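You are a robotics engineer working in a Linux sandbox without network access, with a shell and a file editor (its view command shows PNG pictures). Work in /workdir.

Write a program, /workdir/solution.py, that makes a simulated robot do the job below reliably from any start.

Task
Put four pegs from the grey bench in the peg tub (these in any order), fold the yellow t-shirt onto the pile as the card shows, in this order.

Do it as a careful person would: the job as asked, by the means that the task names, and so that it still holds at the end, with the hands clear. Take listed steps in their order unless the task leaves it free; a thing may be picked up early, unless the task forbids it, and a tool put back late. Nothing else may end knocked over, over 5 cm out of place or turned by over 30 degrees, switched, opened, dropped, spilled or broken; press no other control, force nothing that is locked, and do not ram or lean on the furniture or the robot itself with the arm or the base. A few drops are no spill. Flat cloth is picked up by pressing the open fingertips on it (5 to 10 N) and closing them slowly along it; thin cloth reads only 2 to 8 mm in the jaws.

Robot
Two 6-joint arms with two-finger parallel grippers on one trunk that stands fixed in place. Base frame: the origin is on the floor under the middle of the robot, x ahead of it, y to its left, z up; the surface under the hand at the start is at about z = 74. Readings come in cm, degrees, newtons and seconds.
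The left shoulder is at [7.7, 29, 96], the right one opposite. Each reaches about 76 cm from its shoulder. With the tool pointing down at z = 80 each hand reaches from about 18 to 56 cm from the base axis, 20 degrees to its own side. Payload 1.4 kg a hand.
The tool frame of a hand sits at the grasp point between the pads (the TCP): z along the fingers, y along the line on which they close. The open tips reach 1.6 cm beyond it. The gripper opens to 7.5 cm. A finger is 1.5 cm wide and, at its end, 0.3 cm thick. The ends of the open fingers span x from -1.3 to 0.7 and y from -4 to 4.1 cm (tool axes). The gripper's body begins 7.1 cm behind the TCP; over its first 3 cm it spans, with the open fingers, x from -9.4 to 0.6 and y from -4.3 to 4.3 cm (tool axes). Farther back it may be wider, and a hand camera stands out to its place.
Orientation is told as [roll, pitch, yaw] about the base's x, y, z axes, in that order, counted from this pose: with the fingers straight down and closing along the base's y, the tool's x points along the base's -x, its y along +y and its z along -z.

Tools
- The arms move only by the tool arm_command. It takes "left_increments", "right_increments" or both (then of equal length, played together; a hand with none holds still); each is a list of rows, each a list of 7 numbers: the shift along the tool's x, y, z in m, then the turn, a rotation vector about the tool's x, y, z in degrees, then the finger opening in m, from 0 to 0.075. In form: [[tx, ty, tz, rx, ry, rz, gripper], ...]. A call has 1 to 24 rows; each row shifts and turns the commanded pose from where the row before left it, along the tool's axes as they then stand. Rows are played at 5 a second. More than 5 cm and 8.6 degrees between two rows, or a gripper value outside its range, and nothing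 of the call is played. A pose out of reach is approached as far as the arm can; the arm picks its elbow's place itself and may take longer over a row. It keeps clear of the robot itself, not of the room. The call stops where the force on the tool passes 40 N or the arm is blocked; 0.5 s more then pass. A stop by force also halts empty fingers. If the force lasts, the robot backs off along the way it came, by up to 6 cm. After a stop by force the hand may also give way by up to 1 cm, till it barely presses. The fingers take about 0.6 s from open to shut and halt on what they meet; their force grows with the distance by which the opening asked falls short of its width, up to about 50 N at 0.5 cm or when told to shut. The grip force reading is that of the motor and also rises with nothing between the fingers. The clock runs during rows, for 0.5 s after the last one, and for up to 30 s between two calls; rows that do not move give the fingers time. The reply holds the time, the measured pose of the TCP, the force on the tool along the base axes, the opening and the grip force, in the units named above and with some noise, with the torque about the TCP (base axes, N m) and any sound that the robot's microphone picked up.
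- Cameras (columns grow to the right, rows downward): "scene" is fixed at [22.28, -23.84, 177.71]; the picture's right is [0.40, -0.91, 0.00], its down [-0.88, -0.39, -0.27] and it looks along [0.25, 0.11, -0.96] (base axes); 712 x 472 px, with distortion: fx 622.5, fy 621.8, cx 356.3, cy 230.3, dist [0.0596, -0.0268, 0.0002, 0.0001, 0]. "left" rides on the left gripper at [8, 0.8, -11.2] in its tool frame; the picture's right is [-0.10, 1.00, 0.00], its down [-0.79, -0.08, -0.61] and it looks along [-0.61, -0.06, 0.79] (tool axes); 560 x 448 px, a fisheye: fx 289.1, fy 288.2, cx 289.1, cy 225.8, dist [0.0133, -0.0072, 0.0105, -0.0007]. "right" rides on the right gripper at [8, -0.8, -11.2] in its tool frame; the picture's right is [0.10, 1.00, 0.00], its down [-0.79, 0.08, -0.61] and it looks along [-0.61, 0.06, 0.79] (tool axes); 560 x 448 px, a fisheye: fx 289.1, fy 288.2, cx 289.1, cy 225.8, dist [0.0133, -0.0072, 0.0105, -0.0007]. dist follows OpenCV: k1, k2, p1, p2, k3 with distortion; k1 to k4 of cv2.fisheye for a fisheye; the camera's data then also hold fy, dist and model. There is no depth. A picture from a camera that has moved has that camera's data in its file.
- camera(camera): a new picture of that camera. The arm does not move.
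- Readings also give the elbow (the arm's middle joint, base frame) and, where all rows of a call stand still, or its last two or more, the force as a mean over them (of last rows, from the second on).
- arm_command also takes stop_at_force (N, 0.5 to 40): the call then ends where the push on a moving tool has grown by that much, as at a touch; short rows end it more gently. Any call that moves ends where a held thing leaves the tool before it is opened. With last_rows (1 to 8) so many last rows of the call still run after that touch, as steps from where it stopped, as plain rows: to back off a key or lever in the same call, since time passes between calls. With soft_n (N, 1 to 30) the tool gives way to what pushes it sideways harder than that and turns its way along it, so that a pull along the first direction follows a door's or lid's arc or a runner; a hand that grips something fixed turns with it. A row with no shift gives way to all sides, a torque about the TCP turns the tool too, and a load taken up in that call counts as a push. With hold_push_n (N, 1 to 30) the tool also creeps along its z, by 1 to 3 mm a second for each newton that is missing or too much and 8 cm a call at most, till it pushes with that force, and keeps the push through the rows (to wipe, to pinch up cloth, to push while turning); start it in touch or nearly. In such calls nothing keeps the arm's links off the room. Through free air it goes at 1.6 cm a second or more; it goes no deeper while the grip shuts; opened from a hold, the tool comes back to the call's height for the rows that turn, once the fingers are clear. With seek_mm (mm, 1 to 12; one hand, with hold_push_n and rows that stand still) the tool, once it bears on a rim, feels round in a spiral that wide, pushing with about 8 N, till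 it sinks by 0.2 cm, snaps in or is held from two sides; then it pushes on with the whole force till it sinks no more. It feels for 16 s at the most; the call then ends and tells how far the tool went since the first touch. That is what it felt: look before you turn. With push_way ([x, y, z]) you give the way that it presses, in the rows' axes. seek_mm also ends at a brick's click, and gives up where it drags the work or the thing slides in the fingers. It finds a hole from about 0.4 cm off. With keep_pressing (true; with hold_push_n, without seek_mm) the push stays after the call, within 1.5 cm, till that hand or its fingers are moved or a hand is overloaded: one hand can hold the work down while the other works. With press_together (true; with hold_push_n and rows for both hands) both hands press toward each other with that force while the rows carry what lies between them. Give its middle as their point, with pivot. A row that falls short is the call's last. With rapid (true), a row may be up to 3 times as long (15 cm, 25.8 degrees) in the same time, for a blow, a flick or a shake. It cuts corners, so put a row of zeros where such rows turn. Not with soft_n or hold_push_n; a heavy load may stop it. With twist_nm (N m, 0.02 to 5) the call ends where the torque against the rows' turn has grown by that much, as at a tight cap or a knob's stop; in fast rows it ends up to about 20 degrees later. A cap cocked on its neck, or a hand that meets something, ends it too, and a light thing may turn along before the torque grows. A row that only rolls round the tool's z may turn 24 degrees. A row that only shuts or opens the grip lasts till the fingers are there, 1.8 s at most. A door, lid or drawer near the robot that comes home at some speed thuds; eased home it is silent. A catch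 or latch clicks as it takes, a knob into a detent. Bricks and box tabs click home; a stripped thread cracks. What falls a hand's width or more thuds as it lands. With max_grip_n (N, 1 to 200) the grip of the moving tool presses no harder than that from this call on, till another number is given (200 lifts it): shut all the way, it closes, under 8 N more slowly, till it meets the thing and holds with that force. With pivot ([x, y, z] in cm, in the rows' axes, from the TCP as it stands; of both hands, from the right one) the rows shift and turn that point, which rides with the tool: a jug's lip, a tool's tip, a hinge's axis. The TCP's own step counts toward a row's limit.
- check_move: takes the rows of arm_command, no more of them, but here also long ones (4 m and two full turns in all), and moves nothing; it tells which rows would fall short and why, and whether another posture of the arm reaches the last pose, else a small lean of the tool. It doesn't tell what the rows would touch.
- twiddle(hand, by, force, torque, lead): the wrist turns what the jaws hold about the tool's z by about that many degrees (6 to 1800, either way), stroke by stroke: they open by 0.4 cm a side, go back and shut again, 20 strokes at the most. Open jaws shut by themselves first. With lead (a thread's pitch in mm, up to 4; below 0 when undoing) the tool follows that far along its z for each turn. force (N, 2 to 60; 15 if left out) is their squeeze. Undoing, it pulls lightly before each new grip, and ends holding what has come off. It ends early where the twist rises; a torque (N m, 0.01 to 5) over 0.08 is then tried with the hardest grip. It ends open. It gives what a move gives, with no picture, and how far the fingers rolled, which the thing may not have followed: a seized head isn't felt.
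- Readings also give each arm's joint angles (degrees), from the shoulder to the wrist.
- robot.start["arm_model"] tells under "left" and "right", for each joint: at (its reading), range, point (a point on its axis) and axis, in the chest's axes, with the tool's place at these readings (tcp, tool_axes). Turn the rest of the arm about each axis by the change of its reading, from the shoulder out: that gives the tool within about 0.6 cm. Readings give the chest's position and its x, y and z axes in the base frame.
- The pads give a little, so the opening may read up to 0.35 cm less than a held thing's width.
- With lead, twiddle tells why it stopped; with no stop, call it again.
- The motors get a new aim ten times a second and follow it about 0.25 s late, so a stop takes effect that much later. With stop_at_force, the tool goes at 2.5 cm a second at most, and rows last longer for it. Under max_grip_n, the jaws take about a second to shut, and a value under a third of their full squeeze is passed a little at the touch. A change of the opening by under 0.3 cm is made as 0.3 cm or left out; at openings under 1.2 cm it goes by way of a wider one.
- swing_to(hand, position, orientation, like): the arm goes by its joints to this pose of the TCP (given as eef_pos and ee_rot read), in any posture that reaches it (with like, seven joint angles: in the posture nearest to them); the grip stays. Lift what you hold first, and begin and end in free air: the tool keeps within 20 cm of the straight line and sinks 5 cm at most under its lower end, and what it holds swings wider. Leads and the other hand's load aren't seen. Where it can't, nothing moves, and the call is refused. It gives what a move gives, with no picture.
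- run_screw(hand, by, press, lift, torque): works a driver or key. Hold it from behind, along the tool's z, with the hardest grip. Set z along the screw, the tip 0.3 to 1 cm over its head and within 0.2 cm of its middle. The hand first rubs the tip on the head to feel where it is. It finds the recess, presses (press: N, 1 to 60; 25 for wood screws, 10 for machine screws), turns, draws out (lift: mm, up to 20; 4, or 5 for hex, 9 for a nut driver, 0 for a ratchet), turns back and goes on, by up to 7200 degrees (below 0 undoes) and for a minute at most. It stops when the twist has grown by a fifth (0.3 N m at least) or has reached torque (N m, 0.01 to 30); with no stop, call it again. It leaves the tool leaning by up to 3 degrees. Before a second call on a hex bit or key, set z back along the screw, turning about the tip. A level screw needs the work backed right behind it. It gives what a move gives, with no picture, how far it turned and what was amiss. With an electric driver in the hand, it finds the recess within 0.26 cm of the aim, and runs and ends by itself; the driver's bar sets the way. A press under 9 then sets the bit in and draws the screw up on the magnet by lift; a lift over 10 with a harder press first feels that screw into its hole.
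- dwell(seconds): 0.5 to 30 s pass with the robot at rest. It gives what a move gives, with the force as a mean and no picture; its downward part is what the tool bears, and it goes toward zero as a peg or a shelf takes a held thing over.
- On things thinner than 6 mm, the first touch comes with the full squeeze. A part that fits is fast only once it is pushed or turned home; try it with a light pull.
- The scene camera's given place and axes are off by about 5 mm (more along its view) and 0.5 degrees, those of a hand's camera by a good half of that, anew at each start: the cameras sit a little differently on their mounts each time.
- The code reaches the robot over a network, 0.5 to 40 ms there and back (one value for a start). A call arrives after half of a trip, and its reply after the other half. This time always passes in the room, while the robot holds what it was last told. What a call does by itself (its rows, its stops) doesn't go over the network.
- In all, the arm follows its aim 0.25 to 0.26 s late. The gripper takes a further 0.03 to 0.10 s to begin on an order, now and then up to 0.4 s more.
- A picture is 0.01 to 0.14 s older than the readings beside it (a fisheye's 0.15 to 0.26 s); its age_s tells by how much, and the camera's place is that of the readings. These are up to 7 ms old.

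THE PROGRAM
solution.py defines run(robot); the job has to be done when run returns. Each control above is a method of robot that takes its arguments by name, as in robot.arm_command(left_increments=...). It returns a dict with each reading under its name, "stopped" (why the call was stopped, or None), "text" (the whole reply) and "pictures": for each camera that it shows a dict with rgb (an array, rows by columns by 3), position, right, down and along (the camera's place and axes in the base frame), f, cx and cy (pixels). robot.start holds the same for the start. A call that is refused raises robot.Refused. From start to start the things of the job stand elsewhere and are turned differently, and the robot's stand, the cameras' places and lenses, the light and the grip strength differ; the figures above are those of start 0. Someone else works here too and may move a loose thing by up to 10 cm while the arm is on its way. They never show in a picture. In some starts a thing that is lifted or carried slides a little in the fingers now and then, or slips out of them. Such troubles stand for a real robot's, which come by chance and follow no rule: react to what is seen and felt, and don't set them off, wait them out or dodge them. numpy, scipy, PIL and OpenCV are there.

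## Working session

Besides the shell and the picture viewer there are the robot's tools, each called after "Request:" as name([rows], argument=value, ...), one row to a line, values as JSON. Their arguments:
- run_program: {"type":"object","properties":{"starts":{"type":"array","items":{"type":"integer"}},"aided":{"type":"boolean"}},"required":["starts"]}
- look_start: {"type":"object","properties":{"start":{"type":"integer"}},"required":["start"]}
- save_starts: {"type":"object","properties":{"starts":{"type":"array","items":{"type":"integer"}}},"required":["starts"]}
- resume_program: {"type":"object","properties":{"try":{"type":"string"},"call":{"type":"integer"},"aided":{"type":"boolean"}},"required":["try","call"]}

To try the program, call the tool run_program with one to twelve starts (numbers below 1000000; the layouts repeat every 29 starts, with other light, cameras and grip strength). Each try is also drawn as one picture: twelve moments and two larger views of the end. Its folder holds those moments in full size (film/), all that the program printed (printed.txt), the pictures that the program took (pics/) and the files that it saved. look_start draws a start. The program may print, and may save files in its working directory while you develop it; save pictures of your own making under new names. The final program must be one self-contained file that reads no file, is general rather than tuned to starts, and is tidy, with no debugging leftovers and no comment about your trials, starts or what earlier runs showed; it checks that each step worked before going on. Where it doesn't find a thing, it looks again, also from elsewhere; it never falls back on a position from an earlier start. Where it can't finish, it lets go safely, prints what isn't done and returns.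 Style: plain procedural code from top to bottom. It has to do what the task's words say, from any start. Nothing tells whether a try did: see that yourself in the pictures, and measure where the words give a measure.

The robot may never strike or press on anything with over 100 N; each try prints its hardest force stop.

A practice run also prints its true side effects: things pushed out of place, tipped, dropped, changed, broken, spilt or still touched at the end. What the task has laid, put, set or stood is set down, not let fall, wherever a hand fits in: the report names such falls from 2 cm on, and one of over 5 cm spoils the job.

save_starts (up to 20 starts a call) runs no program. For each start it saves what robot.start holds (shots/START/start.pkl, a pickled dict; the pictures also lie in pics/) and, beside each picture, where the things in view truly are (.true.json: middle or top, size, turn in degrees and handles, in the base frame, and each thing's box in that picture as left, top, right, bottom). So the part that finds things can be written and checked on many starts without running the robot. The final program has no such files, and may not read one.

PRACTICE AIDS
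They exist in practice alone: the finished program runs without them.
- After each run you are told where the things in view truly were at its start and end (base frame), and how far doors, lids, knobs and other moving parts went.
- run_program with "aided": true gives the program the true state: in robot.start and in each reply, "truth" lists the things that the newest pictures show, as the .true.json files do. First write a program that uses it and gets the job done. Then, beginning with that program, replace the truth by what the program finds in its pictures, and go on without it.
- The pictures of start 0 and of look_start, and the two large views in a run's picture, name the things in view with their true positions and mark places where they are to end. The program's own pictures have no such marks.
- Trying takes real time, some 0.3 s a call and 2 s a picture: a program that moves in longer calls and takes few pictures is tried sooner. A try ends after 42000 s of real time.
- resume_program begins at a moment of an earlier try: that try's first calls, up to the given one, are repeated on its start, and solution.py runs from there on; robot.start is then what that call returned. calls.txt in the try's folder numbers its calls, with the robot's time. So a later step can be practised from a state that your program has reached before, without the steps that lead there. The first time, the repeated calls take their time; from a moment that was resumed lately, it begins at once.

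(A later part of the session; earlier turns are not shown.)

```bash
cd /workdir; cat src/b_sight.py src/c_bench.py
```

```text
# ---------------------------------------------------------------- seeing

def frame_of(picture):
    return np.stack([picture["right"], picture["down"], picture["along"]], 1)


def snapshot(hand):
    """A picture from a hand at rest, with the motor angles at which it was taken."""
    reply = state["robot"].camera(camera=hand)
    state["truth"] = reply.get("truth")  #dev
    picture = reply["pictures"][hand]
    place, frame = state["mount"][hand]
    axes = frame_of(picture) @ frame.T
    motors = solve(hand, picture["position"] - axes @ place, axes, limited=False)
    hidden = SHUT_FINGERS if width(hand) < 1.2 else OPEN_FINGERS
    view = dict(picture, hand=hand, motors=motors, hidden=hidden, other=read_joints(OTHER[hand]))
    state.setdefault("views", []).append(dict(view, rgb=None, truth=state["truth"]))  #dev
    return view


def lens(view):
    """Where the camera truly was, and its axes."""
    hand = view["hand"]
    tcp, axes = pose_of(hand, view["motors"] + state["offsets"][hand])
    place, frame = state["mount"][hand]
    return tcp + axes @ place, axes @ frame @ turned(state["skew"][hand])


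def pixels(view, points):
    place, frame = lens(view)
    local = (points - place) @ frame
    side = norm(local[..., :2]) + 1e-9
    angle = np.minimum(np.arctan2(side, local[..., 2]), 1.3)
    spread = angle * np.polyval([*view["dist"][::-1], 1], angle ** 2)
    return local[..., :2] * (spread / side)[..., None] * (view["f"], view["fy"]) + (view["cx"], view["cy"])


def clear_field(view):
    """The part of a picture that shows the room and not the robot."""
    clear = np.zeros(view["rgb"].shape[:2], np.uint8)
    cv2.circle(clear, (int(view["cx"]), int(view["cy"])), int(view["f"] * 1.04), 1, -1)
    cv2.fillPoly(clear, [view["hidden"]], 0)
    middles = balls(OTHER[view["hand"]], view["other"])
    for pixel, size in zip(pixels(view, middles), (BALL_RADII + 3) / norm(middles - lens(view)[0])):
        cv2.circle(clear, tuple(pixel.astype(int).tolist()), int(min(size, 1) * view["f"]), 0, -1)
    return cv2.erode(clear, np.ones((5, 5)), borderValue=0)


def is_grey(colours):
    red, green, blue = np.moveaxis(colours, -1, 0)
    return (abs(red - blue) < 0.11) & (abs(red - green) < 0.075)


def top_view(view, z):
    """A picture laid on the grid at this height, and how well each cell is seen.

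    The colours are logarithms, with the bench at zero. Highlights are stretched, as the camera clips them.
    """
    place = lens(view)[0]
    points = at(GRID, z)
    where = pixels(view, points).astype(np.float32)
    colours = cv2.remap(view["rgb"].astype(np.float32), where, None, cv2.INTER_LINEAR)
    colours = np.log(colours + 8 * np.maximum(colours - 244, 0) + 4)
    colours = cv2.GaussianBlur(colours, (0, 0), 0.6) - state["tint"][view["hand"]]
    over_plate = place + (points - place) * (place[2] - 92) / (place[2] - z)
    seen = (cv2.remap(clear_field(view), where, None, cv2.INTER_NEAREST) > 0) & ~on_plate(over_plate, 1)
    distance = norm(points - place)
    quality = seen * (place[2] - z) / distance * (30 / np.maximum(distance, 30)) ** 2
    grey = colours[is_grey(colours) & (quality > 0.15), 1]
    return colours - (np.percentile(grey, 40) if len(grey) else np.log(130)), quality


def mosaic(views, z):
    """One top view made of the best parts of several pictures."""
    colours, quality = top_view(views[0], z)
    for view in views[1:]:
        more, better = top_view(view, z)
        colours = np.where((better > quality)[..., None], more, colours)
        quality = np.maximum(quality, better)
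    return colours, quality


def coloured(colours, name):
    red, green, blue = np.moveaxis(colours, -1, 0)
    if name == "red":
        return (red - green > 0.7) & (red - blue > 0.7)
    if name == "yellow":
        return (green - blue > 0.5) & (red > green) & (red - green < 0.6)
    if name == "green":
        return (green - red > 0.25) & (green > blue - 0.05)
    if name == "wood":
        return (red - blue > 0.26) & (red - green < 0.5) & (red > -0.7)
    return is_grey(colours) & (abs(green) < 0.3)


def outline(mask):
    contours = cv2.findContours(mask.astype(np.uint8), cv2.RETR_EXTERNAL, cv2.CHAIN_APPROX_NONE)[0]
    columns, rows = max(contours, key=len)[:, 0].T
    return GRID[rows, columns]


def box_of(mask):
    """Middle, heading of the long side, length and breadth of the smallest rectangle round a mask."""
    middle, sides, angle = cv2.minAreaRect(outline(mask).astype(np.float32))
    return vec(*middle), angle + 90 * (sides[1] > sides[0]), max(sides) + CELL, min(sides) + CELL


def rim_of(mask, near=0.5, far=2.0):
    """The cells just round a mask."""
    return depth(mask).clip(-far, -near) == depth(mask)


def whole(mask, quality):
    return quality[rim_of(mask, 0, 0.6)].min() > 0.05


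def find_tub(view):
    """The middle of the red tub, if this picture shows all of it."""
    colours, quality = top_view(view, BENCH + TUB_HEIGHT / 2)
    for patch in patches(closed(coloured(colours, "red") & (quality > 0), 1), 60)[:1]:
        middle, _, length, breadth = box_of(patch)
        if 9 < breadth < 14 and length < 20 and whole(patch, quality):
            return middle


def find_sail(view, z=PILE_SEEN):
    """The top shirt of the pile and the middle of the white sail printed on it, if this picture shows the sail."""
    colours, quality = top_view(view, z)
    for patch in patches(coloured(colours, "green") & (quality > 0), 120):
        top = opened(ndimage.binary_fill_holes(closed(patch, 2.5)), 1)
        sail = (depth(top) > 0.5) & (colours[..., 0] > 0.1) & (abs(colours[..., 0] - colours[..., 2]) < 0.2)
        if top.sum() * CELL ** 2 < 600 and 18 < sail.sum() * CELL ** 2 < 65 and whole(closed(sail, 1), quality):
            return top, GRID[sail].mean(0), whole(top, quality)


def find_pegs(view):
    """Middle and heading of each peg that lies by itself on the bench in this picture."""
    colours, quality = top_view(view, PEG_SEEN)
    pegs = []
    cloth = depth(opened(coloured(colours, "yellow"), 1.2)) > -0.5
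    for patch in patches(closed(coloured(colours, "wood") & ~cloth & (quality > 0), 0.4), 6):
        if patch.sum() * CELL ** 2 > 26:
            continue
        points = GRID[patch]
        spreads, ways = np.linalg.eigh(np.cov(points.T))
        breadth, length = np.sqrt(12 * spreads)
        if 6.3 < length < 9.5 and breadth < 3.3 and whole(patch, quality):
            if (is_grey(colours) | cloth)[rim_of(patch)].mean() > 0.55:
                pegs.append((points.mean(0), heading(ways[:, 1])))
    return pegs


def viewpoint(hand, target, height, roll=0.0, least_tilt=0.0):
    """A posture with the TCP at this height whose camera has the target in its clear field."""
    facing = bearing(hand, target)
    axes = tool(facing + roll, np.arange(least_tilt, 71, 5.0), facing)
    sight, place = axes @ vec(-0.26, 0, 0.97), axes @ state["mount"][hand][0]
    joints = solve(hand, at(target, BENCH) - sight * (BENCH - height - place[:, 2:]) / sight[:, 2:] - place, axes)
    joints = joints[leeway(hand, joints) > 2]
    return joints[0] if len(joints) else None


def look_from(hand, joints):
    travel(hand, joints, opening=0, rest=3)
    return snapshot(hand)


# ---------------------------------------------------------------- getting to know the bench and the arms

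def learn_tint(views):
    """Take the bench round the tub for grey."""
    found = []
    for view in views:
        colours, quality = top_view(view, BENCH)
        for patch in patches(coloured(colours, "red") & (quality > 0.1), 50)[:1]:
            found.append(np.median(colours[rim_of(patch, 2, 8) & (quality > 0)], 0))
    if found:
        tint = np.median(found, 0)
        state["tint"][views[0]["hand"]] += tint - tint[1]
    return bool(found)


def sight_lines(views):
    """Match the pegs, the tub and the sail between pictures: their places, and each picture's rays to them."""
    sightings = []
    for view in views:
        tub, sail = find_tub(view), find_sail(view)
        points = [at(middle, PEG_SEEN) for middle, _ in find_pegs(view)]
        points += [] if tub is None else [at(tub, BENCH + TUB_HEIGHT / 2)]
        sightings.append((view, np.reshape(points, (-1, 3)), None if sail is None else at(sail[1], PILE_SEEN)))
    sails = [sail for _, _, sail in sightings if sail is not None]
    counts = np.array([len(points) for _, points, _ in sightings])
    if (counts > 1).sum() < 4 or not sails:
        raise Trouble("the pegs, the tub and the pile were not seen well enough")
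    marks = sightings[np.where(counts > 5, 0, counts).argmax()][1]
    lines = []
    for view, points, sail in sightings:
        matches = [] if sail is None else [(sail, len(marks))]
        if len(points) > 1:
            shifts = (marks[:, None] - points).reshape(-1, 3) * (1, 1, 0)
            misses = norm((marks[:, None] - points - shifts[:, None, None]) * (1, 1, 9))
            misses = misses[(misses.min(1).clip(0, 3).sum(1) + 0.1 * norm(shifts)).argmin()]
            matches += [(point, miss.argmin()) for point, miss in zip(points, misses.T) if miss.min() < 2.5]
        if matches:
            place, frame = lens(view)
            lines.append((view, (np.array([m[0] for m in matches]) - place) @ frame, [m[1] for m in matches]))
    return np.vstack([marks, np.median(sails, 0)]), lines


def calibrate(views):
    """Find the errors of the joints and cameras that make all pictures agree; give the sail's place."""
    marks, lines = sight_lines(views)
    blur = np.where(marks[:, 2] == BENCH + TUB_HEIGHT / 2, 0.024, 0.008)
    usual = np.r_[0, TUCKED]

    def misfit(guess):
        for hand, errors in zip(HANDS, guess[:18].reshape(2, 9)):
            state["offsets"][hand], state["skew"][hand] = errors[:6].copy(), errors[6:].copy()
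        places = guess[18:].reshape(-1, 3)
        misses = [guess[:18] / np.tile([2.5] * 6 + [0.5, 0.2, 0.2], 2),
                  (places - marks)[:, 2] / np.where(marks[:, 2] == PEG_SEEN, 0.02, 0.5)]
        misses += [(pose_of(hand, usual + state["offsets"][hand])[0] - pose_of(hand, usual)[0]) / 0.7 for hand in HANDS]
        for view, rays, which in lines:
            place, frame = lens(view)
            rays = rays @ frame.T
            miss = place + rays * (places[which, 2:] - place[2]) / rays[:, 2:] - places[which]
            miss = miss[:, :2] / (blur[which] * norm(rays) ** 2 / -rays[:, 2])[:, None]
            misses.append((miss / (1 + norm(miss)[:, None] ** 2 / 6) ** 0.4).ravel())
        return np.concatenate(misses)

    fit = optimize.least_squares(misfit, np.r_[np.zeros(18), marks.ravel()], max_nfev=40)
    log("calibrated", len(lines), np.median(abs(misfit(fit.x))), fit.x[:18], fit.x[-3:])  #dev
    misfit(fit.x)
    return fit.x[-3:]


def learn_bench(views):
    """Map where the bench is, and how high the card stands on it."""
    colours, quality = mosaic(views, BENCH)
    bare = (coloured(colours, "bench") | coloured(colours, "yellow")) & (quality > 0.02)
    bare = patches(closed(opened(closed(bare, 0.3), 1.5), 3), 1000)
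    if not bare:
        raise Trouble("the bench was not made out")
    state["card"] = np.zeros(GRID_X.shape)
    printed = is_grey(colours) & (abs(colours[..., 1]) > 0.3) & (quality > 0.02) & (norm(GRID) > 45)
    for card in patches(closed(opened(closed(printed, 2.5), 3), 8), 300)[:1]:
        points = GRID[card]
        inward = unit(heading(points.mean(0)) + np.arange(-45, 46))
        behind = points @ inward.T
        front = np.percentile(behind, 0.3, axis=0)
        foot = (behind < front + 2).sum(0).argmax()
        behind = GRID @ inward[foot] - front[foot] + 1
        state["card"] = np.clip(CARD_SLOPE * behind, 0, 28) * (depth(card) > -2.5)
    state["bench"] = ndimage.binary_fill_holes(bare[0]) & (state["card"] == 0)


def find_pile(view):
    """Middle and collar's heading, length and breadth of the pile's top shirt, if this picture shows all of it."""
    top, sail, all_seen = find_sail(view, state["pile_top"]) or (None, None, False)
    if all_seen:
        middle, angle, length, breadth = box_of(top)
        log("pile", middle, angle, length, breadth)  #dev
        if 19 < length < 26 and 15 < breadth < length:
            return middle, wrap(angle + 180 * ((sail - middle) @ unit(angle) > 0)), length, breadth


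def map_things():
    """Bring the maps of heights and of the bench's free places up to date."""
    middle, angle, length, breadth = state["pile"]
    along, across = (abs((GRID - middle) @ unit(angle + turn)) for turn in (0, 90))
    pile = (along < length / 2 + 1) & (across < breadth / 2 + 1)
    tub = norm(GRID - state["tub"]) < TUB_RADIUS + 0.5
    set_heights(BENCH + np.max([state["card"], pile * (state["pile_top"] - BENCH), tub * TUB_HEIGHT,
                                state["shirt"] * state["shirt_height"]], 0))
    state["free_of_tub"] = depth(state["bench"] & ~pile)
    state["free"] = depth(state["bench"] & ~pile & ~tub)
    state["obstacles"] = -depth(pile | (state["card"] > 0))


def sweep(hand, facings):
    """Pictures of the bench from a near and a far place in each of these directions."""
    park(OTHER[hand])
    stands = [solve(hand, at(BASE[hand][:2] + far * unit(facing), z), tool(facing, tilt))
              for facing in facings for far, z, tilt in ((25, 103, 6), (46, 101, 20))]
    return [look_from(hand, joints) for joints in stands if leeway(hand, joints) > 0]


def views_of(hand, target, stands):
    """Pictures of a place, taken one at a time from each (height, roll, tilt) that the hand can take."""
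    park(OTHER[hand])
    for stand in stands:
        joints = viewpoint(hand, target, *stand)
        if joints is not None:
            yield look_from(hand, joints)


def nearest_hand(xy):
    return min(HANDS, key=lambda hand: norm(xy - BASE[hand][:2]))


def seek(hand, find, place, what):
    """Look at a place, from elsewhere if need be, till this finder sees its thing."""
    for view in views_of(hand, place, ((92, 0, 0), (104, 0, 0), (98, 50, 0), (98, -50, 0), (112, 0, 20))):
        found = find(view)
        if found is not None:
            return found
    raise Trouble(f"{what} was not found")


def sails_in(views):
    return [found[1] for found in map(find_sail, views) if found]


def get_to_know():
    """Survey the bench, calibrate the arms, find the tub, the pile and the shirt; give the pictures taken."""
    views = []
    for hand, facings, more in (("right", (-50, -5, 40), (70,)), ("left", (5, -40), (45, -70))):
        seen = sweep(hand, facings)
        if not learn_tint(seen):
            seen += sweep(hand, more)
            if not learn_tint(seen):
                raise Trouble("the tub was not found")
        views += seen
    sails = sails_in(views)
    if not sails or min(sail[0] for sail in sails) < 25:
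        views += sweep("right", (-90,))
        sails = sails_in(views)
    pegs = [middle for view in views for middle, _ in find_pegs(view)]
    if not sails or not pegs:
        raise Trouble("the pile and the pegs were not both found")

    stands = ((100, 0, 0), (90, 70, 0), (100, 50, 15), (108, 0, 30), (100, -50, 15), (90, -70, 0), (88, 0, 20))
    close = [view for hand in HANDS for view in views_of(hand, np.median(pegs, 0), stands)]
    close += views_of(nearest_hand(sails[0]), np.median(sails, 0), stands)
    sail = calibrate(views + close)
    learn_bench(views)

    colours, quality = mosaic(views, BENCH + 2)
    near_bench = (depth(closed(state["bench"], 12)) > 0) & (state["card"] == 0) & (quality > 0.05)
    tub, shirt = (patches(coloured(colours, name) & near_bench, 50) for name in ("red", "yellow"))
    if not tub or not shirt:
        raise Trouble("the tub and the shirt were not both found")
    place = GRID[tub[0]].mean(0)
    state["bench"] |= (depth(tub[0]) > -4) & (state["card"] == 0)
    state.update(shirt=shirt[0], shirt_height=7, pile_top=sail[2])
    state["pile"] = seek(nearest_hand(sail[:2]), find_pile, sail[:2] + 4 * sail[:2] / norm(sail[:2]), "the pile")
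    state["tub"] = seek(nearest_hand(place), find_tub, place, "the tub")
    map_things()
    return views + close
```

```bash
cd /workdir; cat src/d_pegs.py src/e_cloth.py
```

```text
# ---------------------------------------------------------------- the pegs and their tub

def drop_ways(hand, held, axes, yaw, count):
    """Postures over the tub and in it that lay the peg level, for grips with the TCP this far from under the peg."""
    facing = bearing(hand, state["tub"])
    spot = at(state["tub"] + (-1) ** count * 1.1 * unit(facing + 90), BENCH + 0.7 + 0.8 * min(count, 2))
    spin = turned(UP * (facing - yaw)[..., None])
    tcp = spot + (spin @ held[..., None])[..., 0]
    return np.stack([solve(hand, tcp + height * UP, spin @ axes) for height in (5, 0)], -2)


def plan_peg(hand, peg, angle, count):
    """The cost of the best grip on a peg, its postures over and at the peg, and the grip as drop_ways takes it."""
    flip, twist, lean, side, shift = choices((0, 180), (0, 15, -15, 30, -30, 45, -45), np.arange(-48, 49, 4),
                                             (0, 10, -10, 20, -20), (0, 1.3, -1.3))
    yaw = angle + flip + twist
    axes = turned(at(unit(yaw), 0) * side[:, None]) @ tool(yaw, lean)
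    pads = peg + shift[:, None] * unit(angle)
    tcp = at(pads - axes[:, :2, 2], BENCH + 0.3 + tip_drop(axes, PEG_OPENING))
    held = tcp - at(peg, BENCH)
    ways = np.concatenate([np.stack([solve(hand, tcp + height * UP, axes) for height in (4, 0)], 1),
                           drop_ways(hand, held, axes, yaw, count)], 1)
    on_cloth = np.max([depth(state["shirt"])[cell(pads + way * unit(yaw + 90))] for way in (-2, 2)], 0)
    cost = 0.6 * abs(twist) + 0.3 * abs(lean) + 1.2 * abs(side) + 6 * abs(shift) + 10 * np.clip(on_cloth + 1, 0, 2)
    cost += 15 * np.clip(0.5 - headroom(hand, ways).min(1), 0, None) + 0.5 * np.clip(45 - ways[..., 2], 0, None).max(1)
    best = np.nan_to_num(cost, nan=np.inf).argmin()
    return np.nan_to_num(cost[best], nan=np.inf), ways[best, :2], (held[best], axes[best], yaw[best])


def peg_near(place):
    """A finder for the peg that lies at a place."""
    def find(view):
        pegs = [peg for peg in find_pegs(view) if norm(peg[0] - place) < 3]
        return min(pegs, key=lambda peg: norm(peg[0] - place), default=None)
    return find


def stow_peg(peg, angle, count):
    """Take the peg that was seen here and lay it in the tub, which holds so many already."""
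    hand = min(HANDS, key=lambda hand: plan_peg(hand, peg, angle, count)[0])
    peg, angle = seek(hand, peg_near(peg), peg, "a peg")
    cost, (over, down), held = plan_peg(hand, peg, angle, count)
    log("peg", hand, peg, angle, cost, [t["centre"] for t in true("peg") if norm(t["centre"][:2] - peg) < 3])  #dev
    if cost > 150:
        raise Trouble("a peg is out of reach")
    travel(hand, over, opening=PEG_OPENING)
    move({hand: [down]}, step=2, rest=1)
    grip([hand], 0)
    log("took", width(hand), pose_of(hand, read_joints(hand))[0] - aim_point(hand))  #dev
    if not 1.0 < width(hand) < 2.5:
        raise Trouble("a peg was missed")
    move({hand: [over]})
    try:
        state["tub"] = seek(hand, find_tub, state["tub"], "the tub")
        log("tub", state["tub"], width(hand), [t["centre"] for t in true("peg tub")])  #dev
        map_things()
        above, inside = drop_ways(hand, *held, count)
        if width(hand) < 1.0 or np.isnan([above, inside]).any():
            raise Trouble("a peg could not be brought to the tub")
        travel(hand, above)
    except Trouble:
        if width(hand) > 1.0:
            travel(hand, over)
            move({hand: [down]}, step=2)
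        raise
    move({hand: [inside]}, step=2, rest=1)
    grip([hand], width(hand) + 0.9, rest=1)
    move({hand: [above]}, step=3)


def loose_pegs(views):
    """The pegs that these pictures show on the bench, those seen most often first."""
    seen = [peg for view in views for peg in find_pegs(view) if state["free_of_tub"][cell(peg[0])] > -1]
    pegs = []
    while seen:
        groups = [[other for other in seen if norm(other[0] - peg[0]) < 2.2] for peg in seen]
        best = max(range(len(seen)), key=lambda k: len(groups[k]))
        if len(groups[best]) > 1:
            pegs.append(seen[best])
        seen = [peg for peg in seen if norm(peg[0] - seen[best][0]) >= 2.2]
    return pegs


def stow_pegs(views):
    """Put the pegs in the tub, and look again till none is left on the bench."""
    count = 0
    for again in range(6):
        pegs = loose_pegs(views)
        log("pegs", count, *[peg[0] for peg in pegs])  #dev
        if count >= PEGS and not pegs:
            return
        count = min(count, max(PEGS - len(pegs), 0))
        for peg, angle in pegs:
            try:
                stow_peg(peg, angle, count)
                count += 1
            except Trouble as trouble:
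                log("trouble", trouble)  #dev
                let_go()
        tub = state["tub"]
        views = sweep("left", (25, -10, -45)) + sweep("right", (50, 15, -20) if again % 2 else (35, 0))
        views += views_of(nearest_hand(tub), tub, ((100, 0, 0), (100, 60, 0)))
    raise Trouble("not all four pegs are in the tub")


def slide_tub(goals, costs):
    """Take the tub by its rim, unturned and just off the bench, to the cheapest of these places that it can go to."""
    hand = nearest_hand(state["home"])
    start = seek(hand, find_tub, state["tub"], "the tub")
    side, turn, lean = choices((1, -1), (0, 15, -15, 30, -30), np.arange(0, 53, 4))
    yaw = bearing(hand, state["home"]) + turn
    axes = tool(yaw, lean)
    rim = at(side[:, None] * (TUB_RADIUS - 0.3) * unit(yaw + 90), BENCH + TUB_HEIGHT - 1.2) - 0.5 * axes[..., 2]
    paths = np.linspace(start, goals, 6, axis=1)
    room = np.minimum(state["free_of_tub"], -depth(state["shirt"]))[cell(paths)]
    clear = room.min(1) > np.minimum(room[:, [0, -1]].min(1), TUB_RADIUS + 1) - 0.5
    for goal in np.argsort(np.where(clear, costs, np.inf))[:min(clear.sum(), 60)]:
        tcp = at(paths[goal], 0) + rim[:, None]
        ways = np.stack([solve(hand, tcp + height * UP, axes[:, None]) for height in (0, 0.7, 5)], 1)
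        cost = abs(turn) + 0.5 * lean + np.clip(40 - ways[..., 2], 0, None).max((1, 2))
        cost[headroom(hand, ways).min((1, 2)) < 0.3] = np.inf
        if np.isfinite(cost.min()):
            break
    else:
        raise Trouble("the tub has no free way")
    down, carried, over = ways[cost.argmin()]
    travel(hand, over[0], opening=2.6)
    move({hand: down[:1]}, step=2, rest=1)
    grip([hand], 0, rest=2, max_grip_n=20)
    log("rim", hand, width(hand), start, goals[goal], turn[cost.argmin()], lean[cost.argmin()])  #dev
    try:
        move({hand: carried[:1]}, {hand: carried[1:]}, {hand: down[-1:]}, step=2.5, rest=1)
        state["tub"] = goals[goal]
    finally:
        grip([hand], 1.8, rest=1, max_grip_n=200)
        rise([hand], 6)
    state["tub"] = seek(hand, find_tub, state["tub"], "the tub")
    map_things()
    return norm(state["tub"] - goals[goal]) < 2


def clear_tub_from(area):
    """Set the tub aside if it stands near this area."""
    away = -depth(area)
    goals = GRID[::12, ::12][state["free_of_tub"][::12, ::12] > TUB_RADIUS + 3]
    goals = goals[(norm(goals - BASE[nearest_hand(state["home"])][:2]) < 62) & (goals[:, 0] > 28)]
    for _ in range(3):
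        if away[cell(state["tub"])] > TUB_RADIUS + 5:
            return
        if slide_tub(goals, 0.15 * norm(goals - state["home"]) - np.minimum(away[cell(goals)], 20)):
            return


def put_tub_back():
    for _ in range(4):
        state["tub"] = seek(nearest_hand(state["home"]), find_tub, state["tub"], "the tub")
        if norm(state["tub"] - state["home"]) < 2:
            return
        slide_tub(state["home"][None], 0)
    raise Trouble("the tub is not back in its place")


# ---------------------------------------------------------------- handling cloth

def see_shirt(hand=None):
    """Look till the whole shirt has been seen; keep its top view and give its colours."""
    views, target = [], GRID[state["shirt"]].mean(0)
    for attempt in range(7):
        stands = ((108, (0, 0, 0, 50, -50, 0, 0)[attempt], 0), (100, 0, 0))
        views += itertools.islice(views_of(hand or nearest_hand(target), target, stands), 1)
        if not views:
            views = sweep("left", (5, -40)) + sweep("right", (-50, -5, 40))
        colours, quality = mosaic(views, BENCH + 0.4)
        ground = (depth(state["bench"]) > -1.5) | (depth(closed(state["bench"], 15)) > 0) & (state["card"] < 5)
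        found = patches(closed(coloured(colours, "yellow") & ground & (quality > 0), 0.4), 60)
        if not found:
            views += sweep("left", (5, -40)) + sweep("right", (-50, -5, 40))
            continue
        unseen = patches(rim_of(found[0], 0, 1.5) & ground & (quality < 0.25), 0.5)
        if not unseen:
            break
        target = GRID[unseen[0]].mean(0)
    if not found:
        raise Trouble("the shirt is not on the bench")
    printed = (depth(found[0]) > -4) & ground & (colours[..., 2] - colours[..., 0] > 0.3) & (state["obstacles"] > 2)
    state["shirt"] = opened(ndimage.binary_fill_holes(found[0] | closed(printed | found[0], 0.6)), 0.4)
    state["shirt"] = patches(state["shirt"], 0)[0]
    map_things()
    keep(colours)  #dev
    return colours


def corners_of(mask):
    """The convex corners of a mask: their places, the headings that lead into them, and their angles."""
    edge = ndimage.gaussian_filter1d(outline(mask), 1.5, axis=0, mode="wrap")
    before, after = (np.roll(edge, shift, 0) - edge for shift in (10, -10))
    angle = abs(wrap(heading(before) - heading(after)))
    angle[~mask[cell(edge + (before + after) / 2)]] = 180
    sharp = (angle == ndimage.minimum_filter1d(angle, 25, mode="wrap")) & (angle < 140)
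    return edge[sharp], heading(before + after)[sharp], angle[sharp]


def plan_pinch(hand, xy, yaw, surface=BENCH, fussy=0.5):
    """Cost and postures (over and on the cloth) of a pinch with level fingertips that closes across about this yaw."""
    turn, lean = choices(np.arange(-180, 180, 7.5), np.arange(-45, 53, 2.5))
    axes = tool(yaw + turn, lean)
    tcp = at(xy - 1.6 * axes[:, :2, 2], surface + tip_drop(axes, PINCH))
    ways = np.stack([solve(hand, tcp + height * UP, axes) for height in (3.5, -PRESS)], 1)
    cost = fussy * abs(wrap(turn, 180)) + 0.1 * abs(turn) + 0.7 * abs(lean) + 0.5 * np.clip(35 - ways[:, 0, 2], 0, None)
    cost[headroom(hand, ways).min(1) < -0.5] = np.inf
    return cost.min(), ways[cost.argmin()]


def shifted(hand, shift):
    tcp, axes = pose_of(hand, aim_joints(hand))
    return solve(hand, tcp + shift, axes, limited=False)


def lag(hand):
    """How far the TCP stays off its aim."""
    return pose_of(hand, read_joints(hand))[0] - aim_point(hand)


def pinch(plans, opening=PINCH):
    """Press the open fingertips on the cloth and close them, harder and again where they come up empty."""
    for hand in plans:
        travel(hand, plans[hand][0], opening=opening)
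    empty = list(plans)
    for attempt in range(3):
        move({hand: [plans[hand][1]] for hand in empty}, step=2, rest=1)
        for _ in range(3):
            off = {hand: lag(hand)[2] - PRESS - 0.3 * attempt for hand in empty}
            log("press", *[lag(hand) for hand in empty])  #dev
            if max(map(abs, off.values())) < 0.35:
                break
            move({hand: [shifted(hand, UP * np.clip(off[hand], -0.7, 0.7))] for hand in empty}, rest=1)
        grip(empty, 0)
        log("shut", *[round(width(hand), 2) for hand in plans])  #dev
        empty = [hand for hand in plans if not holds(hand)]
        if not empty:
            return
        move({hand: [plans[hand][0]] for hand in empty}, opening=opening + 0.7 * (attempt + 1))
    raise Trouble("the cloth could not be pinched")


def holds(hand):
    return width(hand) > 0.1 and state["opening"][hand] == 0


def release(hands, opening=PINCH):
    grip(hands, opening, rest=1)
    rise(hands, 6)


def let_go():
    """Lower what the hands hold onto the bench, open them and lift them clear."""
    for hand in HANDS:
        try:
            if holds(hand):
                spots = GRID[::8, ::8][state["free"][::8, ::8] > 8]
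                spots = spots[np.argsort(norm(spots - aim_point(hand)[:2]))[:150]]
                ways = postures(hand, at(spots, BENCH + 2.6), bearing(hand, spots))
                ways = ways[gap({hand: ways, OTHER[hand]: aim_joints(OTHER[hand])}) > 0]
                if len(ways):
                    move({hand: ways[:1]}, step=3.5)
                release([hand])
            elif aim_point(hand)[2] < BENCH + 8:
                release([hand], max(width(hand), 2.5))
        except Trouble:
            continue


def yaw_of(hand):
    """The yaw of a hand, as postures takes it."""
    joints = aim_joints(hand)
    tcp, axes = pose_of(hand, joints)
    facing = bearing(hand, tcp)
    tilt = np.degrees(np.arctan2(axes[:2, 2] @ unit(facing), -axes[2, 2]))
    return heading((tool(facing, tilt) @ DOWN).T @ axes[:, 1] @ turned(UP * -facing).T) + facing - 90


def carry(paths, yaws, step=4.6, rest=0):
    """Take the hands along these lists of points, in step, turning them evenly to these yaws."""
    ways = {}
    for hand, path in paths.items():
        facing = bearing(hand, path)
        first = wrap(yaw_of(hand) - bearing(hand, aim_point(hand)))
        rolls = np.linspace(first, np.clip(wrap(yaws[hand] - facing[-1]), -105, 105), len(path) + 1)[1:]
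        ways[hand] = postures(hand, path, facing + rolls)
        for share in (0.5, 0):
            ways[hand] = np.where(np.isnan(ways[hand]), postures(hand, path, facing + rolls * share), ways[hand])
    both = {hand: ways.get(hand, aim_joints(hand)) for hand in HANDS}
    if gap(both).min() < -1:
        raise Trouble("the hands cannot take the cloth that way")
    move(ways, step=step, rest=rest)
    if not all(map(holds, paths)):
        raise Trouble("the cloth slipped")


def strain(hand, points):
    """How hard it is for a hand to work at these places on the bench: zero where it is easy."""
    far = norm(points - BASE[hand][:2])
    near_robot = np.clip(25 - points[..., 0], 0, None) * (abs(points[..., 1]) < 60)
    return 0.1 * np.clip(far - 56, 0, None) ** 2 + 3 * np.clip(far - 67, 0, None) + 0.3 * near_robot ** 2


def short_of(room, margin):
    return np.clip(margin - room, 0, None)


def sampled(headings, count=6000):
    """Places on the bench, spread evenly, each with one of these headings."""
    draw = np.random.default_rng(0)
    places = GRID[(state["free_of_tub"] > 1) & (norm(GRID) < 85)]
    return places[draw.integers(len(places), size=count)], draw.choice(headings, count)


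def lay_path(end, trail, run, height):
    """Points from this high and this far toward the trailing heading down to the end of a lay."""
    shares = np.linspace(1, 0, 7)
    return at(end[..., None, :] + (run * unit(trail))[..., None, :] * shares[:, None], BENCH + 2.3 + height * shares)


def best_lay(paths, cost):
    """Of the lays with these paths for the hands, the index of the cheapest that the arms can follow."""
    order = np.argsort(cost)
    for some in np.array_split(order[:1200], 8):
        ways = {hand: postures(hand, paths[hand][some], bearing(hand, paths[hand][some])) for hand in paths}
        able = np.all([~np.isnan(way).any((1, 2)) for way in ways.values()], 0)
        if len(ways) == 2:
            able &= gap(ways).min(1) > 2
        if able.any():
            return some[able.argmax()]
    raise Trouble("there is no room to lay the shirt out")


def hold_points(middles, trail, span):
    """Where the left and the right hand are, this far apart across the trailing heading, round these middles."""
    across = at(unit(90 + wrap(trail, 180)), 0)[..., None, :] * span / 2
    return {"left": middles + across, "right": middles - across}


def lift_to(points, yaws):
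    """Lift the cloth, upward first and then over, till the hands are at these points."""
    shares = np.linspace(0, 1, 7)[1:, None] ** vec(1.6, 1.6, 0.9)
    carry({hand: aim_point(hand) + (points[hand] - aim_point(hand)) * shares for hand in points}, yaws)


def stretch():
    """Draw the hands apart till the cloth between them is taut; give the span that it has."""
    for _ in range(16):
        across = aim_point("left") - aim_point("right")
        way = across / norm(across)
        held_back = (lag("right") - lag("left")) @ way
        log("span", norm(across), held_back)  #dev
        if held_back > 1.7 or norm(across) > 56:
            break
        carry({hand: (aim_point(hand) + way * side)[None] for hand, side in zip(HANDS, (1.5, -1.5))},
              {hand: yaw_of(hand) for hand in HANDS}, rest=1)
    return norm(across) - held_back - 0.5


# ---------------------------------------------------------------- spreading the shirt

def lay_by_one(corner, inward):
    """Hang the shirt from one corner and lay it down as a strip that both hands can reach."""
    spot = corner + 2.5 * unit(inward)
    park("left")
    plans = {hand: plan_pinch(hand, spot, inward, fussy=0.2) for hand in HANDS}
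    hand = min(HANDS, key=lambda hand: plans[hand][0])
    if np.isinf(plans[hand][0]):
        raise Trouble("that corner is out of reach")
    end, trail = sampled(np.arange(-180, 180, 5.0))
    strip = placed(np.stack(choices(np.linspace(0, 48, 7), (-5, 5)), 1), end, trail)
    tips = strip[:, 0], strip[:, -1]
    cost = short_of(state["free"][cell(strip)], 5).sum(1) + 0.03 * abs(wrap(trail - 90, 180))
    cost += np.minimum(strain("left", tips[0]) + strain("right", tips[1]), strain("right", tips[0]) + strain("left", tips[1]))
    cost -= 0.05 * np.minimum(state["free"][cell(strip)].min(1), 15)
    paths = lay_path(end, trail, 52, 53)
    best = best_lay({hand: paths}, cost)
    log("lay one", hand, spot, end[best], trail[best], cost[best])  #dev
    park(OTHER[hand])
    pinch({hand: plans[hand][1]})
    lift_to({hand: paths[best, 0]}, {hand: bearing(hand, paths[best, 0])})
    carry({hand: paths[best, 1:]}, {hand: bearing(hand, end[best])})
    release([hand])
    state["shirt"] = norm(GRID - strip[best].mean(0)) < 5
    return end[best][None]


def plan_lay(span):
    """Paths for both hands that lay out what hangs between them, with all of it left within reach."""
    end, trail = sampled(np.r_[-60:61:5.0, 120:241:5.0])
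    sheet = np.stack(choices(np.linspace(0, 35, 5), np.linspace(-1, 1, 5)), 1)
    sheet[:, 1] *= np.interp(sheet[:, 0], (0, 35), (span / 2 + 2, 17))
    sheet = placed(sheet, end, trail)
    cost = short_of(state["free"][cell(sheet)], 3.5).sum(1) + 0.02 * abs(wrap(trail, 180))
    for middles, width_there in ((end, span), (end + 33 * unit(trail), 24)):
        for hand, points in hold_points(at(middles, 0)[:, None], trail, width_there).items():
            cost += strain(hand, points[:, 0, :2])
    paths = hold_points(lay_path(end, trail, 38, 39), trail, span)
    best = best_lay(paths, cost)
    log("lay two", span, end[best], trail[best], cost[best])  #dev
    return {hand: paths[hand][best] for hand in HANDS}, trail[best]


def plan_pair(spots, yaws):
    """Pinches for the left and the right hand at these two places, in that order; None if they cannot be made."""
    plans = {hand: plan_pinch(hand, spot, yaw, fussy=0.3) for hand, spot, yaw in zip(HANDS, spots, yaws)}
    ways = {hand: plans[hand][1] for hand in HANDS}
    if all(np.isfinite(plan[0]) for plan in plans.values()) and gap(ways).min() > 1:
        return ways


def lay_by_two(plans, span):
    """Hang the shirt from two pinches about this far apart, draw it taut and lay it out; give where they were let go."""
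    paths, trail = plan_lay(max(span, 40))
    hang = hold_points((paths["left"][:1] + paths["right"][:1]) / 2, trail, span - 3)
    pinch(plans)
    yaws = dict.fromkeys(HANDS, wrap(trail, 180))
    lift_to({hand: hang[hand][0] for hand in HANDS}, yaws)
    paths, trail = plan_lay(stretch())
    carry(paths, dict.fromkeys(HANDS, wrap(trail, 180)))
    release(HANDS)
    ends = np.array([paths[hand][-1, :2] for hand in HANDS])
    state["shirt"] = norm(GRID - ends.mean(0) - 15 * unit(trail)) < 5
    return ends


def plan_spread():
    """Where to spread the shirt for folding: the middle of its hem and the heading of its collar."""
    hem, collar = sampled(np.arange(110, 251, 2.5), 30000)
    body = placed(np.stack(choices(np.linspace(0, 36, 5), (-15.5, 0, 15.5)), 1), hem, collar)
    sleeves = placed(np.array([[27, 20], [35, 23], [27, -20], [35, -23]]), hem, collar)
    neck = placed(np.array([[LENGTH, 9], [LENGTH, -9]]), hem, collar)
    cost = 3 * short_of(state["free_of_tub"][cell(np.concatenate([body, sleeves], 1))], 2).sum(1)
    cost += 0.6 * short_of(state["free_of_tub"][cell(neck)], 1.5).sum(1) + 0.02 * abs(collar - 180)
    cost += 0.3 * short_of(state["obstacles"][cell(np.concatenate([body, sleeves], 1))], 6).sum(1)
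    work = np.concatenate([sleeves, placed(np.array([[2, 0], [2, 13], [2, -13], [40, 0]]), hem, collar)], 1)
    cost += 0.5 * np.minimum(strain("left", work), strain("right", work)).sum(1)
    paths = hold_points(lay_path(hem + 1.5 * unit(collar), collar, LENGTH, LENGTH), collar, HEM_SPAN)
    cost += sum(0.3 * strain(hand, paths[hand][:, -1, :2]) + 3 * short_of(paths[hand][:, 0, 0], 19) for hand in HANDS)
    best = best_lay(paths, cost)
    log("spread at", hem[best], collar[best], cost[best])  #dev
    return hem[best], collar[best]


def find_hem():
    """The two corners of the hem and the heading from it toward the collar, if the hem lies open."""
    places, _, _ = corners_of(state["shirt"])
    inside = depth(state["shirt"])
    best = 0, None
    for first, second in itertools.permutations(places, 2):
        span, middle, collar = norm(second - first), (first + second) / 2, heading(second - first) + 90
        if BREADTH - 4.5 < span < BREADTH + 3:
            edge = np.stack(choices(0, np.linspace(-0.5, 0.5, 13) * span), 1)
            sides = [np.stack(choices(np.arange(2, 15, 2), side * span / 2), 1) for side in (-1, 1)]
            edge, *sides = (abs(inside[cell(placed(line, middle, collar))]) for line in (edge, *sides))
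            filled = inside[cell(middle + 9 * unit(collar))] > 6
            score = 4 - edge.max() - min(side.mean() for side in sides) - 0.4 * max(side.mean() for side in sides)
            if filled and score > best[0]:
                best = score, (np.array([first, second]), collar)
    log("hem", best[0])  #dev
    return best[1]


def shows_print(colours, middle, collar):
    """Whether the print shows on the chest of a shirt with its hem here."""
    along, across = ((GRID - middle) @ unit(collar + turn) for turn in (0, 90))
    chest = (along > 15) & (along < 30) & (abs(across) < 8) & (depth(state["shirt"]) > 0.3)
    return (chest & (colours[..., 2] > colours[..., 0])).sum() * CELL ** 2 > 4


def hem_spots(corners, collar):
    along = (corners[::-1] - corners) / norm(corners[1] - corners[0])
    return corners + along * (PINCH / 2 + 0.8) + 1.5 * unit(collar)


def turn_hem(plans):
    """Lay the hem down pointing away from the robot, so that the hands can change corners; give the new pinches."""
    end, trail = sampled(np.r_[70:91:5.0, -90:-69:5.0])
    sheet = placed(np.stack(choices(np.linspace(-2, 26, 5), (-16, 0, 16)), 1), end, trail)
    across = at(unit(trail + 90), 0)[:, None] * HEM_SPAN / 2 * np.random.default_rng(1).choice((-1, 1), (len(end), 1, 1))
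    middles = lay_path(end, trail, 22, LENGTH)
    paths = {"left": middles + across, "right": middles - across}
    cost = short_of(state["free"][cell(sheet)], 3).sum(1) + 0.2 * abs(across[:, 0, 1])
    cost += sum(strain(hand, path[:, -1, :2]) for hand in HANDS for path in paths.values())
    best = best_lay(paths, cost)
    log("turn hem", end[best], trail[best], across[best, 0], cost[best])  #dev
    pinch(plans)
    turn = wrap(heading(across[best, 0]) - 90)
    lift_to({hand: paths[hand][best, 0] for hand in HANDS}, dict.fromkeys(HANDS, turn))
    carry({hand: paths[hand][best, 1:] for hand in HANDS}, dict.fromkeys(HANDS, turn))
    release(HANDS)
    state["shirt"] = norm(GRID - end[best] - 5 * unit(trail[best])) < 5
    see_shirt()
    places = corners_of(state["shirt"])[0]
    corners = np.array([places[norm(places - end[best] - side * across[best, 0, :2] * 1.3).argmin()] for side in (-1, 1)])
    return plan_pair(hem_spots(corners, trail[best]), (-turn, -turn))


def lay_by_hem(corners, collar, face_up):
    """Take the shirt by the corners of its hem and spread it face down at the place for folding."""
    corners = corners if face_up else corners[::-1]
    turn = wrap(heading(corners[0] - corners[1]) - 90)
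    log("by hem", face_up, turn)  #dev
    plans = plan_pair(hem_spots(corners, collar), (turn, turn)) if abs(turn) < 100 else None
    if plans is None:
        plans = plan_pair(hem_spots(corners[::-1], collar), (turn + 180, turn + 180))
        plans = plans and turn_hem(plans)
    if plans is None:
        raise Trouble("the hem's corners are out of reach")
    hem, collar = state["spread"]
    middles = lay_path(hem + 1.5 * unit(collar), collar, LENGTH, LENGTH)
    yaws = dict.fromkeys(HANDS, collar - 180)
    pinch(plans)
    lift_to({hand: path[0] for hand, path in hold_points(middles, collar, HEM_SPAN - 5).items()}, yaws)
    span = stretch()
    carry(hold_points(middles, collar, span), yaws, step=3.5)
    release(HANDS)
    state["shirt"] = norm(GRID - hem - 20 * unit(collar)) < 5


def next_pair(held, clean):
    """Pinches at the two corners that should open the shirt further, their span, and which of them is a new one."""
    places, inward, _ = corners_of(state["shirt"])
    pairs = []
    for new, old in itertools.permutations(range(len(places)), 2):
        span = norm(places[new] - places[old])
        kept = norm(held - places[old])
        if len(held) == 2:
            score = abs((places[new] - held[0]) @ unit(heading(held[1] - held[0]) + 90)) + 0.2 * span
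            score -= 2 * (kept - 4 * clean).clip(-4, None).min()
        else:
            score = span
        if span > 15:
            pairs.append((score, new, old, span))
    for _, new, old, span in sorted(pairs, reverse=True)[:6]:
        order = sorted((new, old), key=lambda k: -places[k, 1])
        plans = plan_pair(places[order] + 2.3 * unit(inward[order]), inward[order])
        if plans:
            was_clean = clean[norm(held - places[old]).argmin()]
            return plans, span - 4, np.array([len(held) - 1.0 or 0.5 if k == new else was_clean for k in order])


def spread_shirt():
    """Open the shirt, corner by corner, till it lies flat and face down."""
    held, clean = None, None
    for attempt in range(12):
        colours = see_shirt()
        hem = find_hem()
        try:
            if hem:
                lay_by_hem(*hem, shows_print(colours, hem[0].mean(0), hem[1]))
                colours = see_shirt()
                hem = find_hem()
                if hem and not shows_print(colours, hem[0].mean(0), hem[1]):
                    return
                held = None
                continue
            pair = None if held is None else next_pair(held, clean)
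            if pair:
                held, clean = lay_by_two(*pair[:2]), pair[2]
            else:
                places, inward, angles = corners_of(state["shirt"])
                awkward = np.minimum(strain("left", places), strain("right", places))
                k = (angles + 5 * awkward + 60 * np.random.default_rng(attempt).random(len(angles)) * (attempt > 0)).argmin()
                held, clean = lay_by_one(places[k], inward[k]), np.zeros(1)
                state["shirt_height"] = 2
        except Trouble as trouble:
            log("trouble", trouble)  #dev
            held = None
            let_go()
    raise Trouble("the shirt could not be spread")
```

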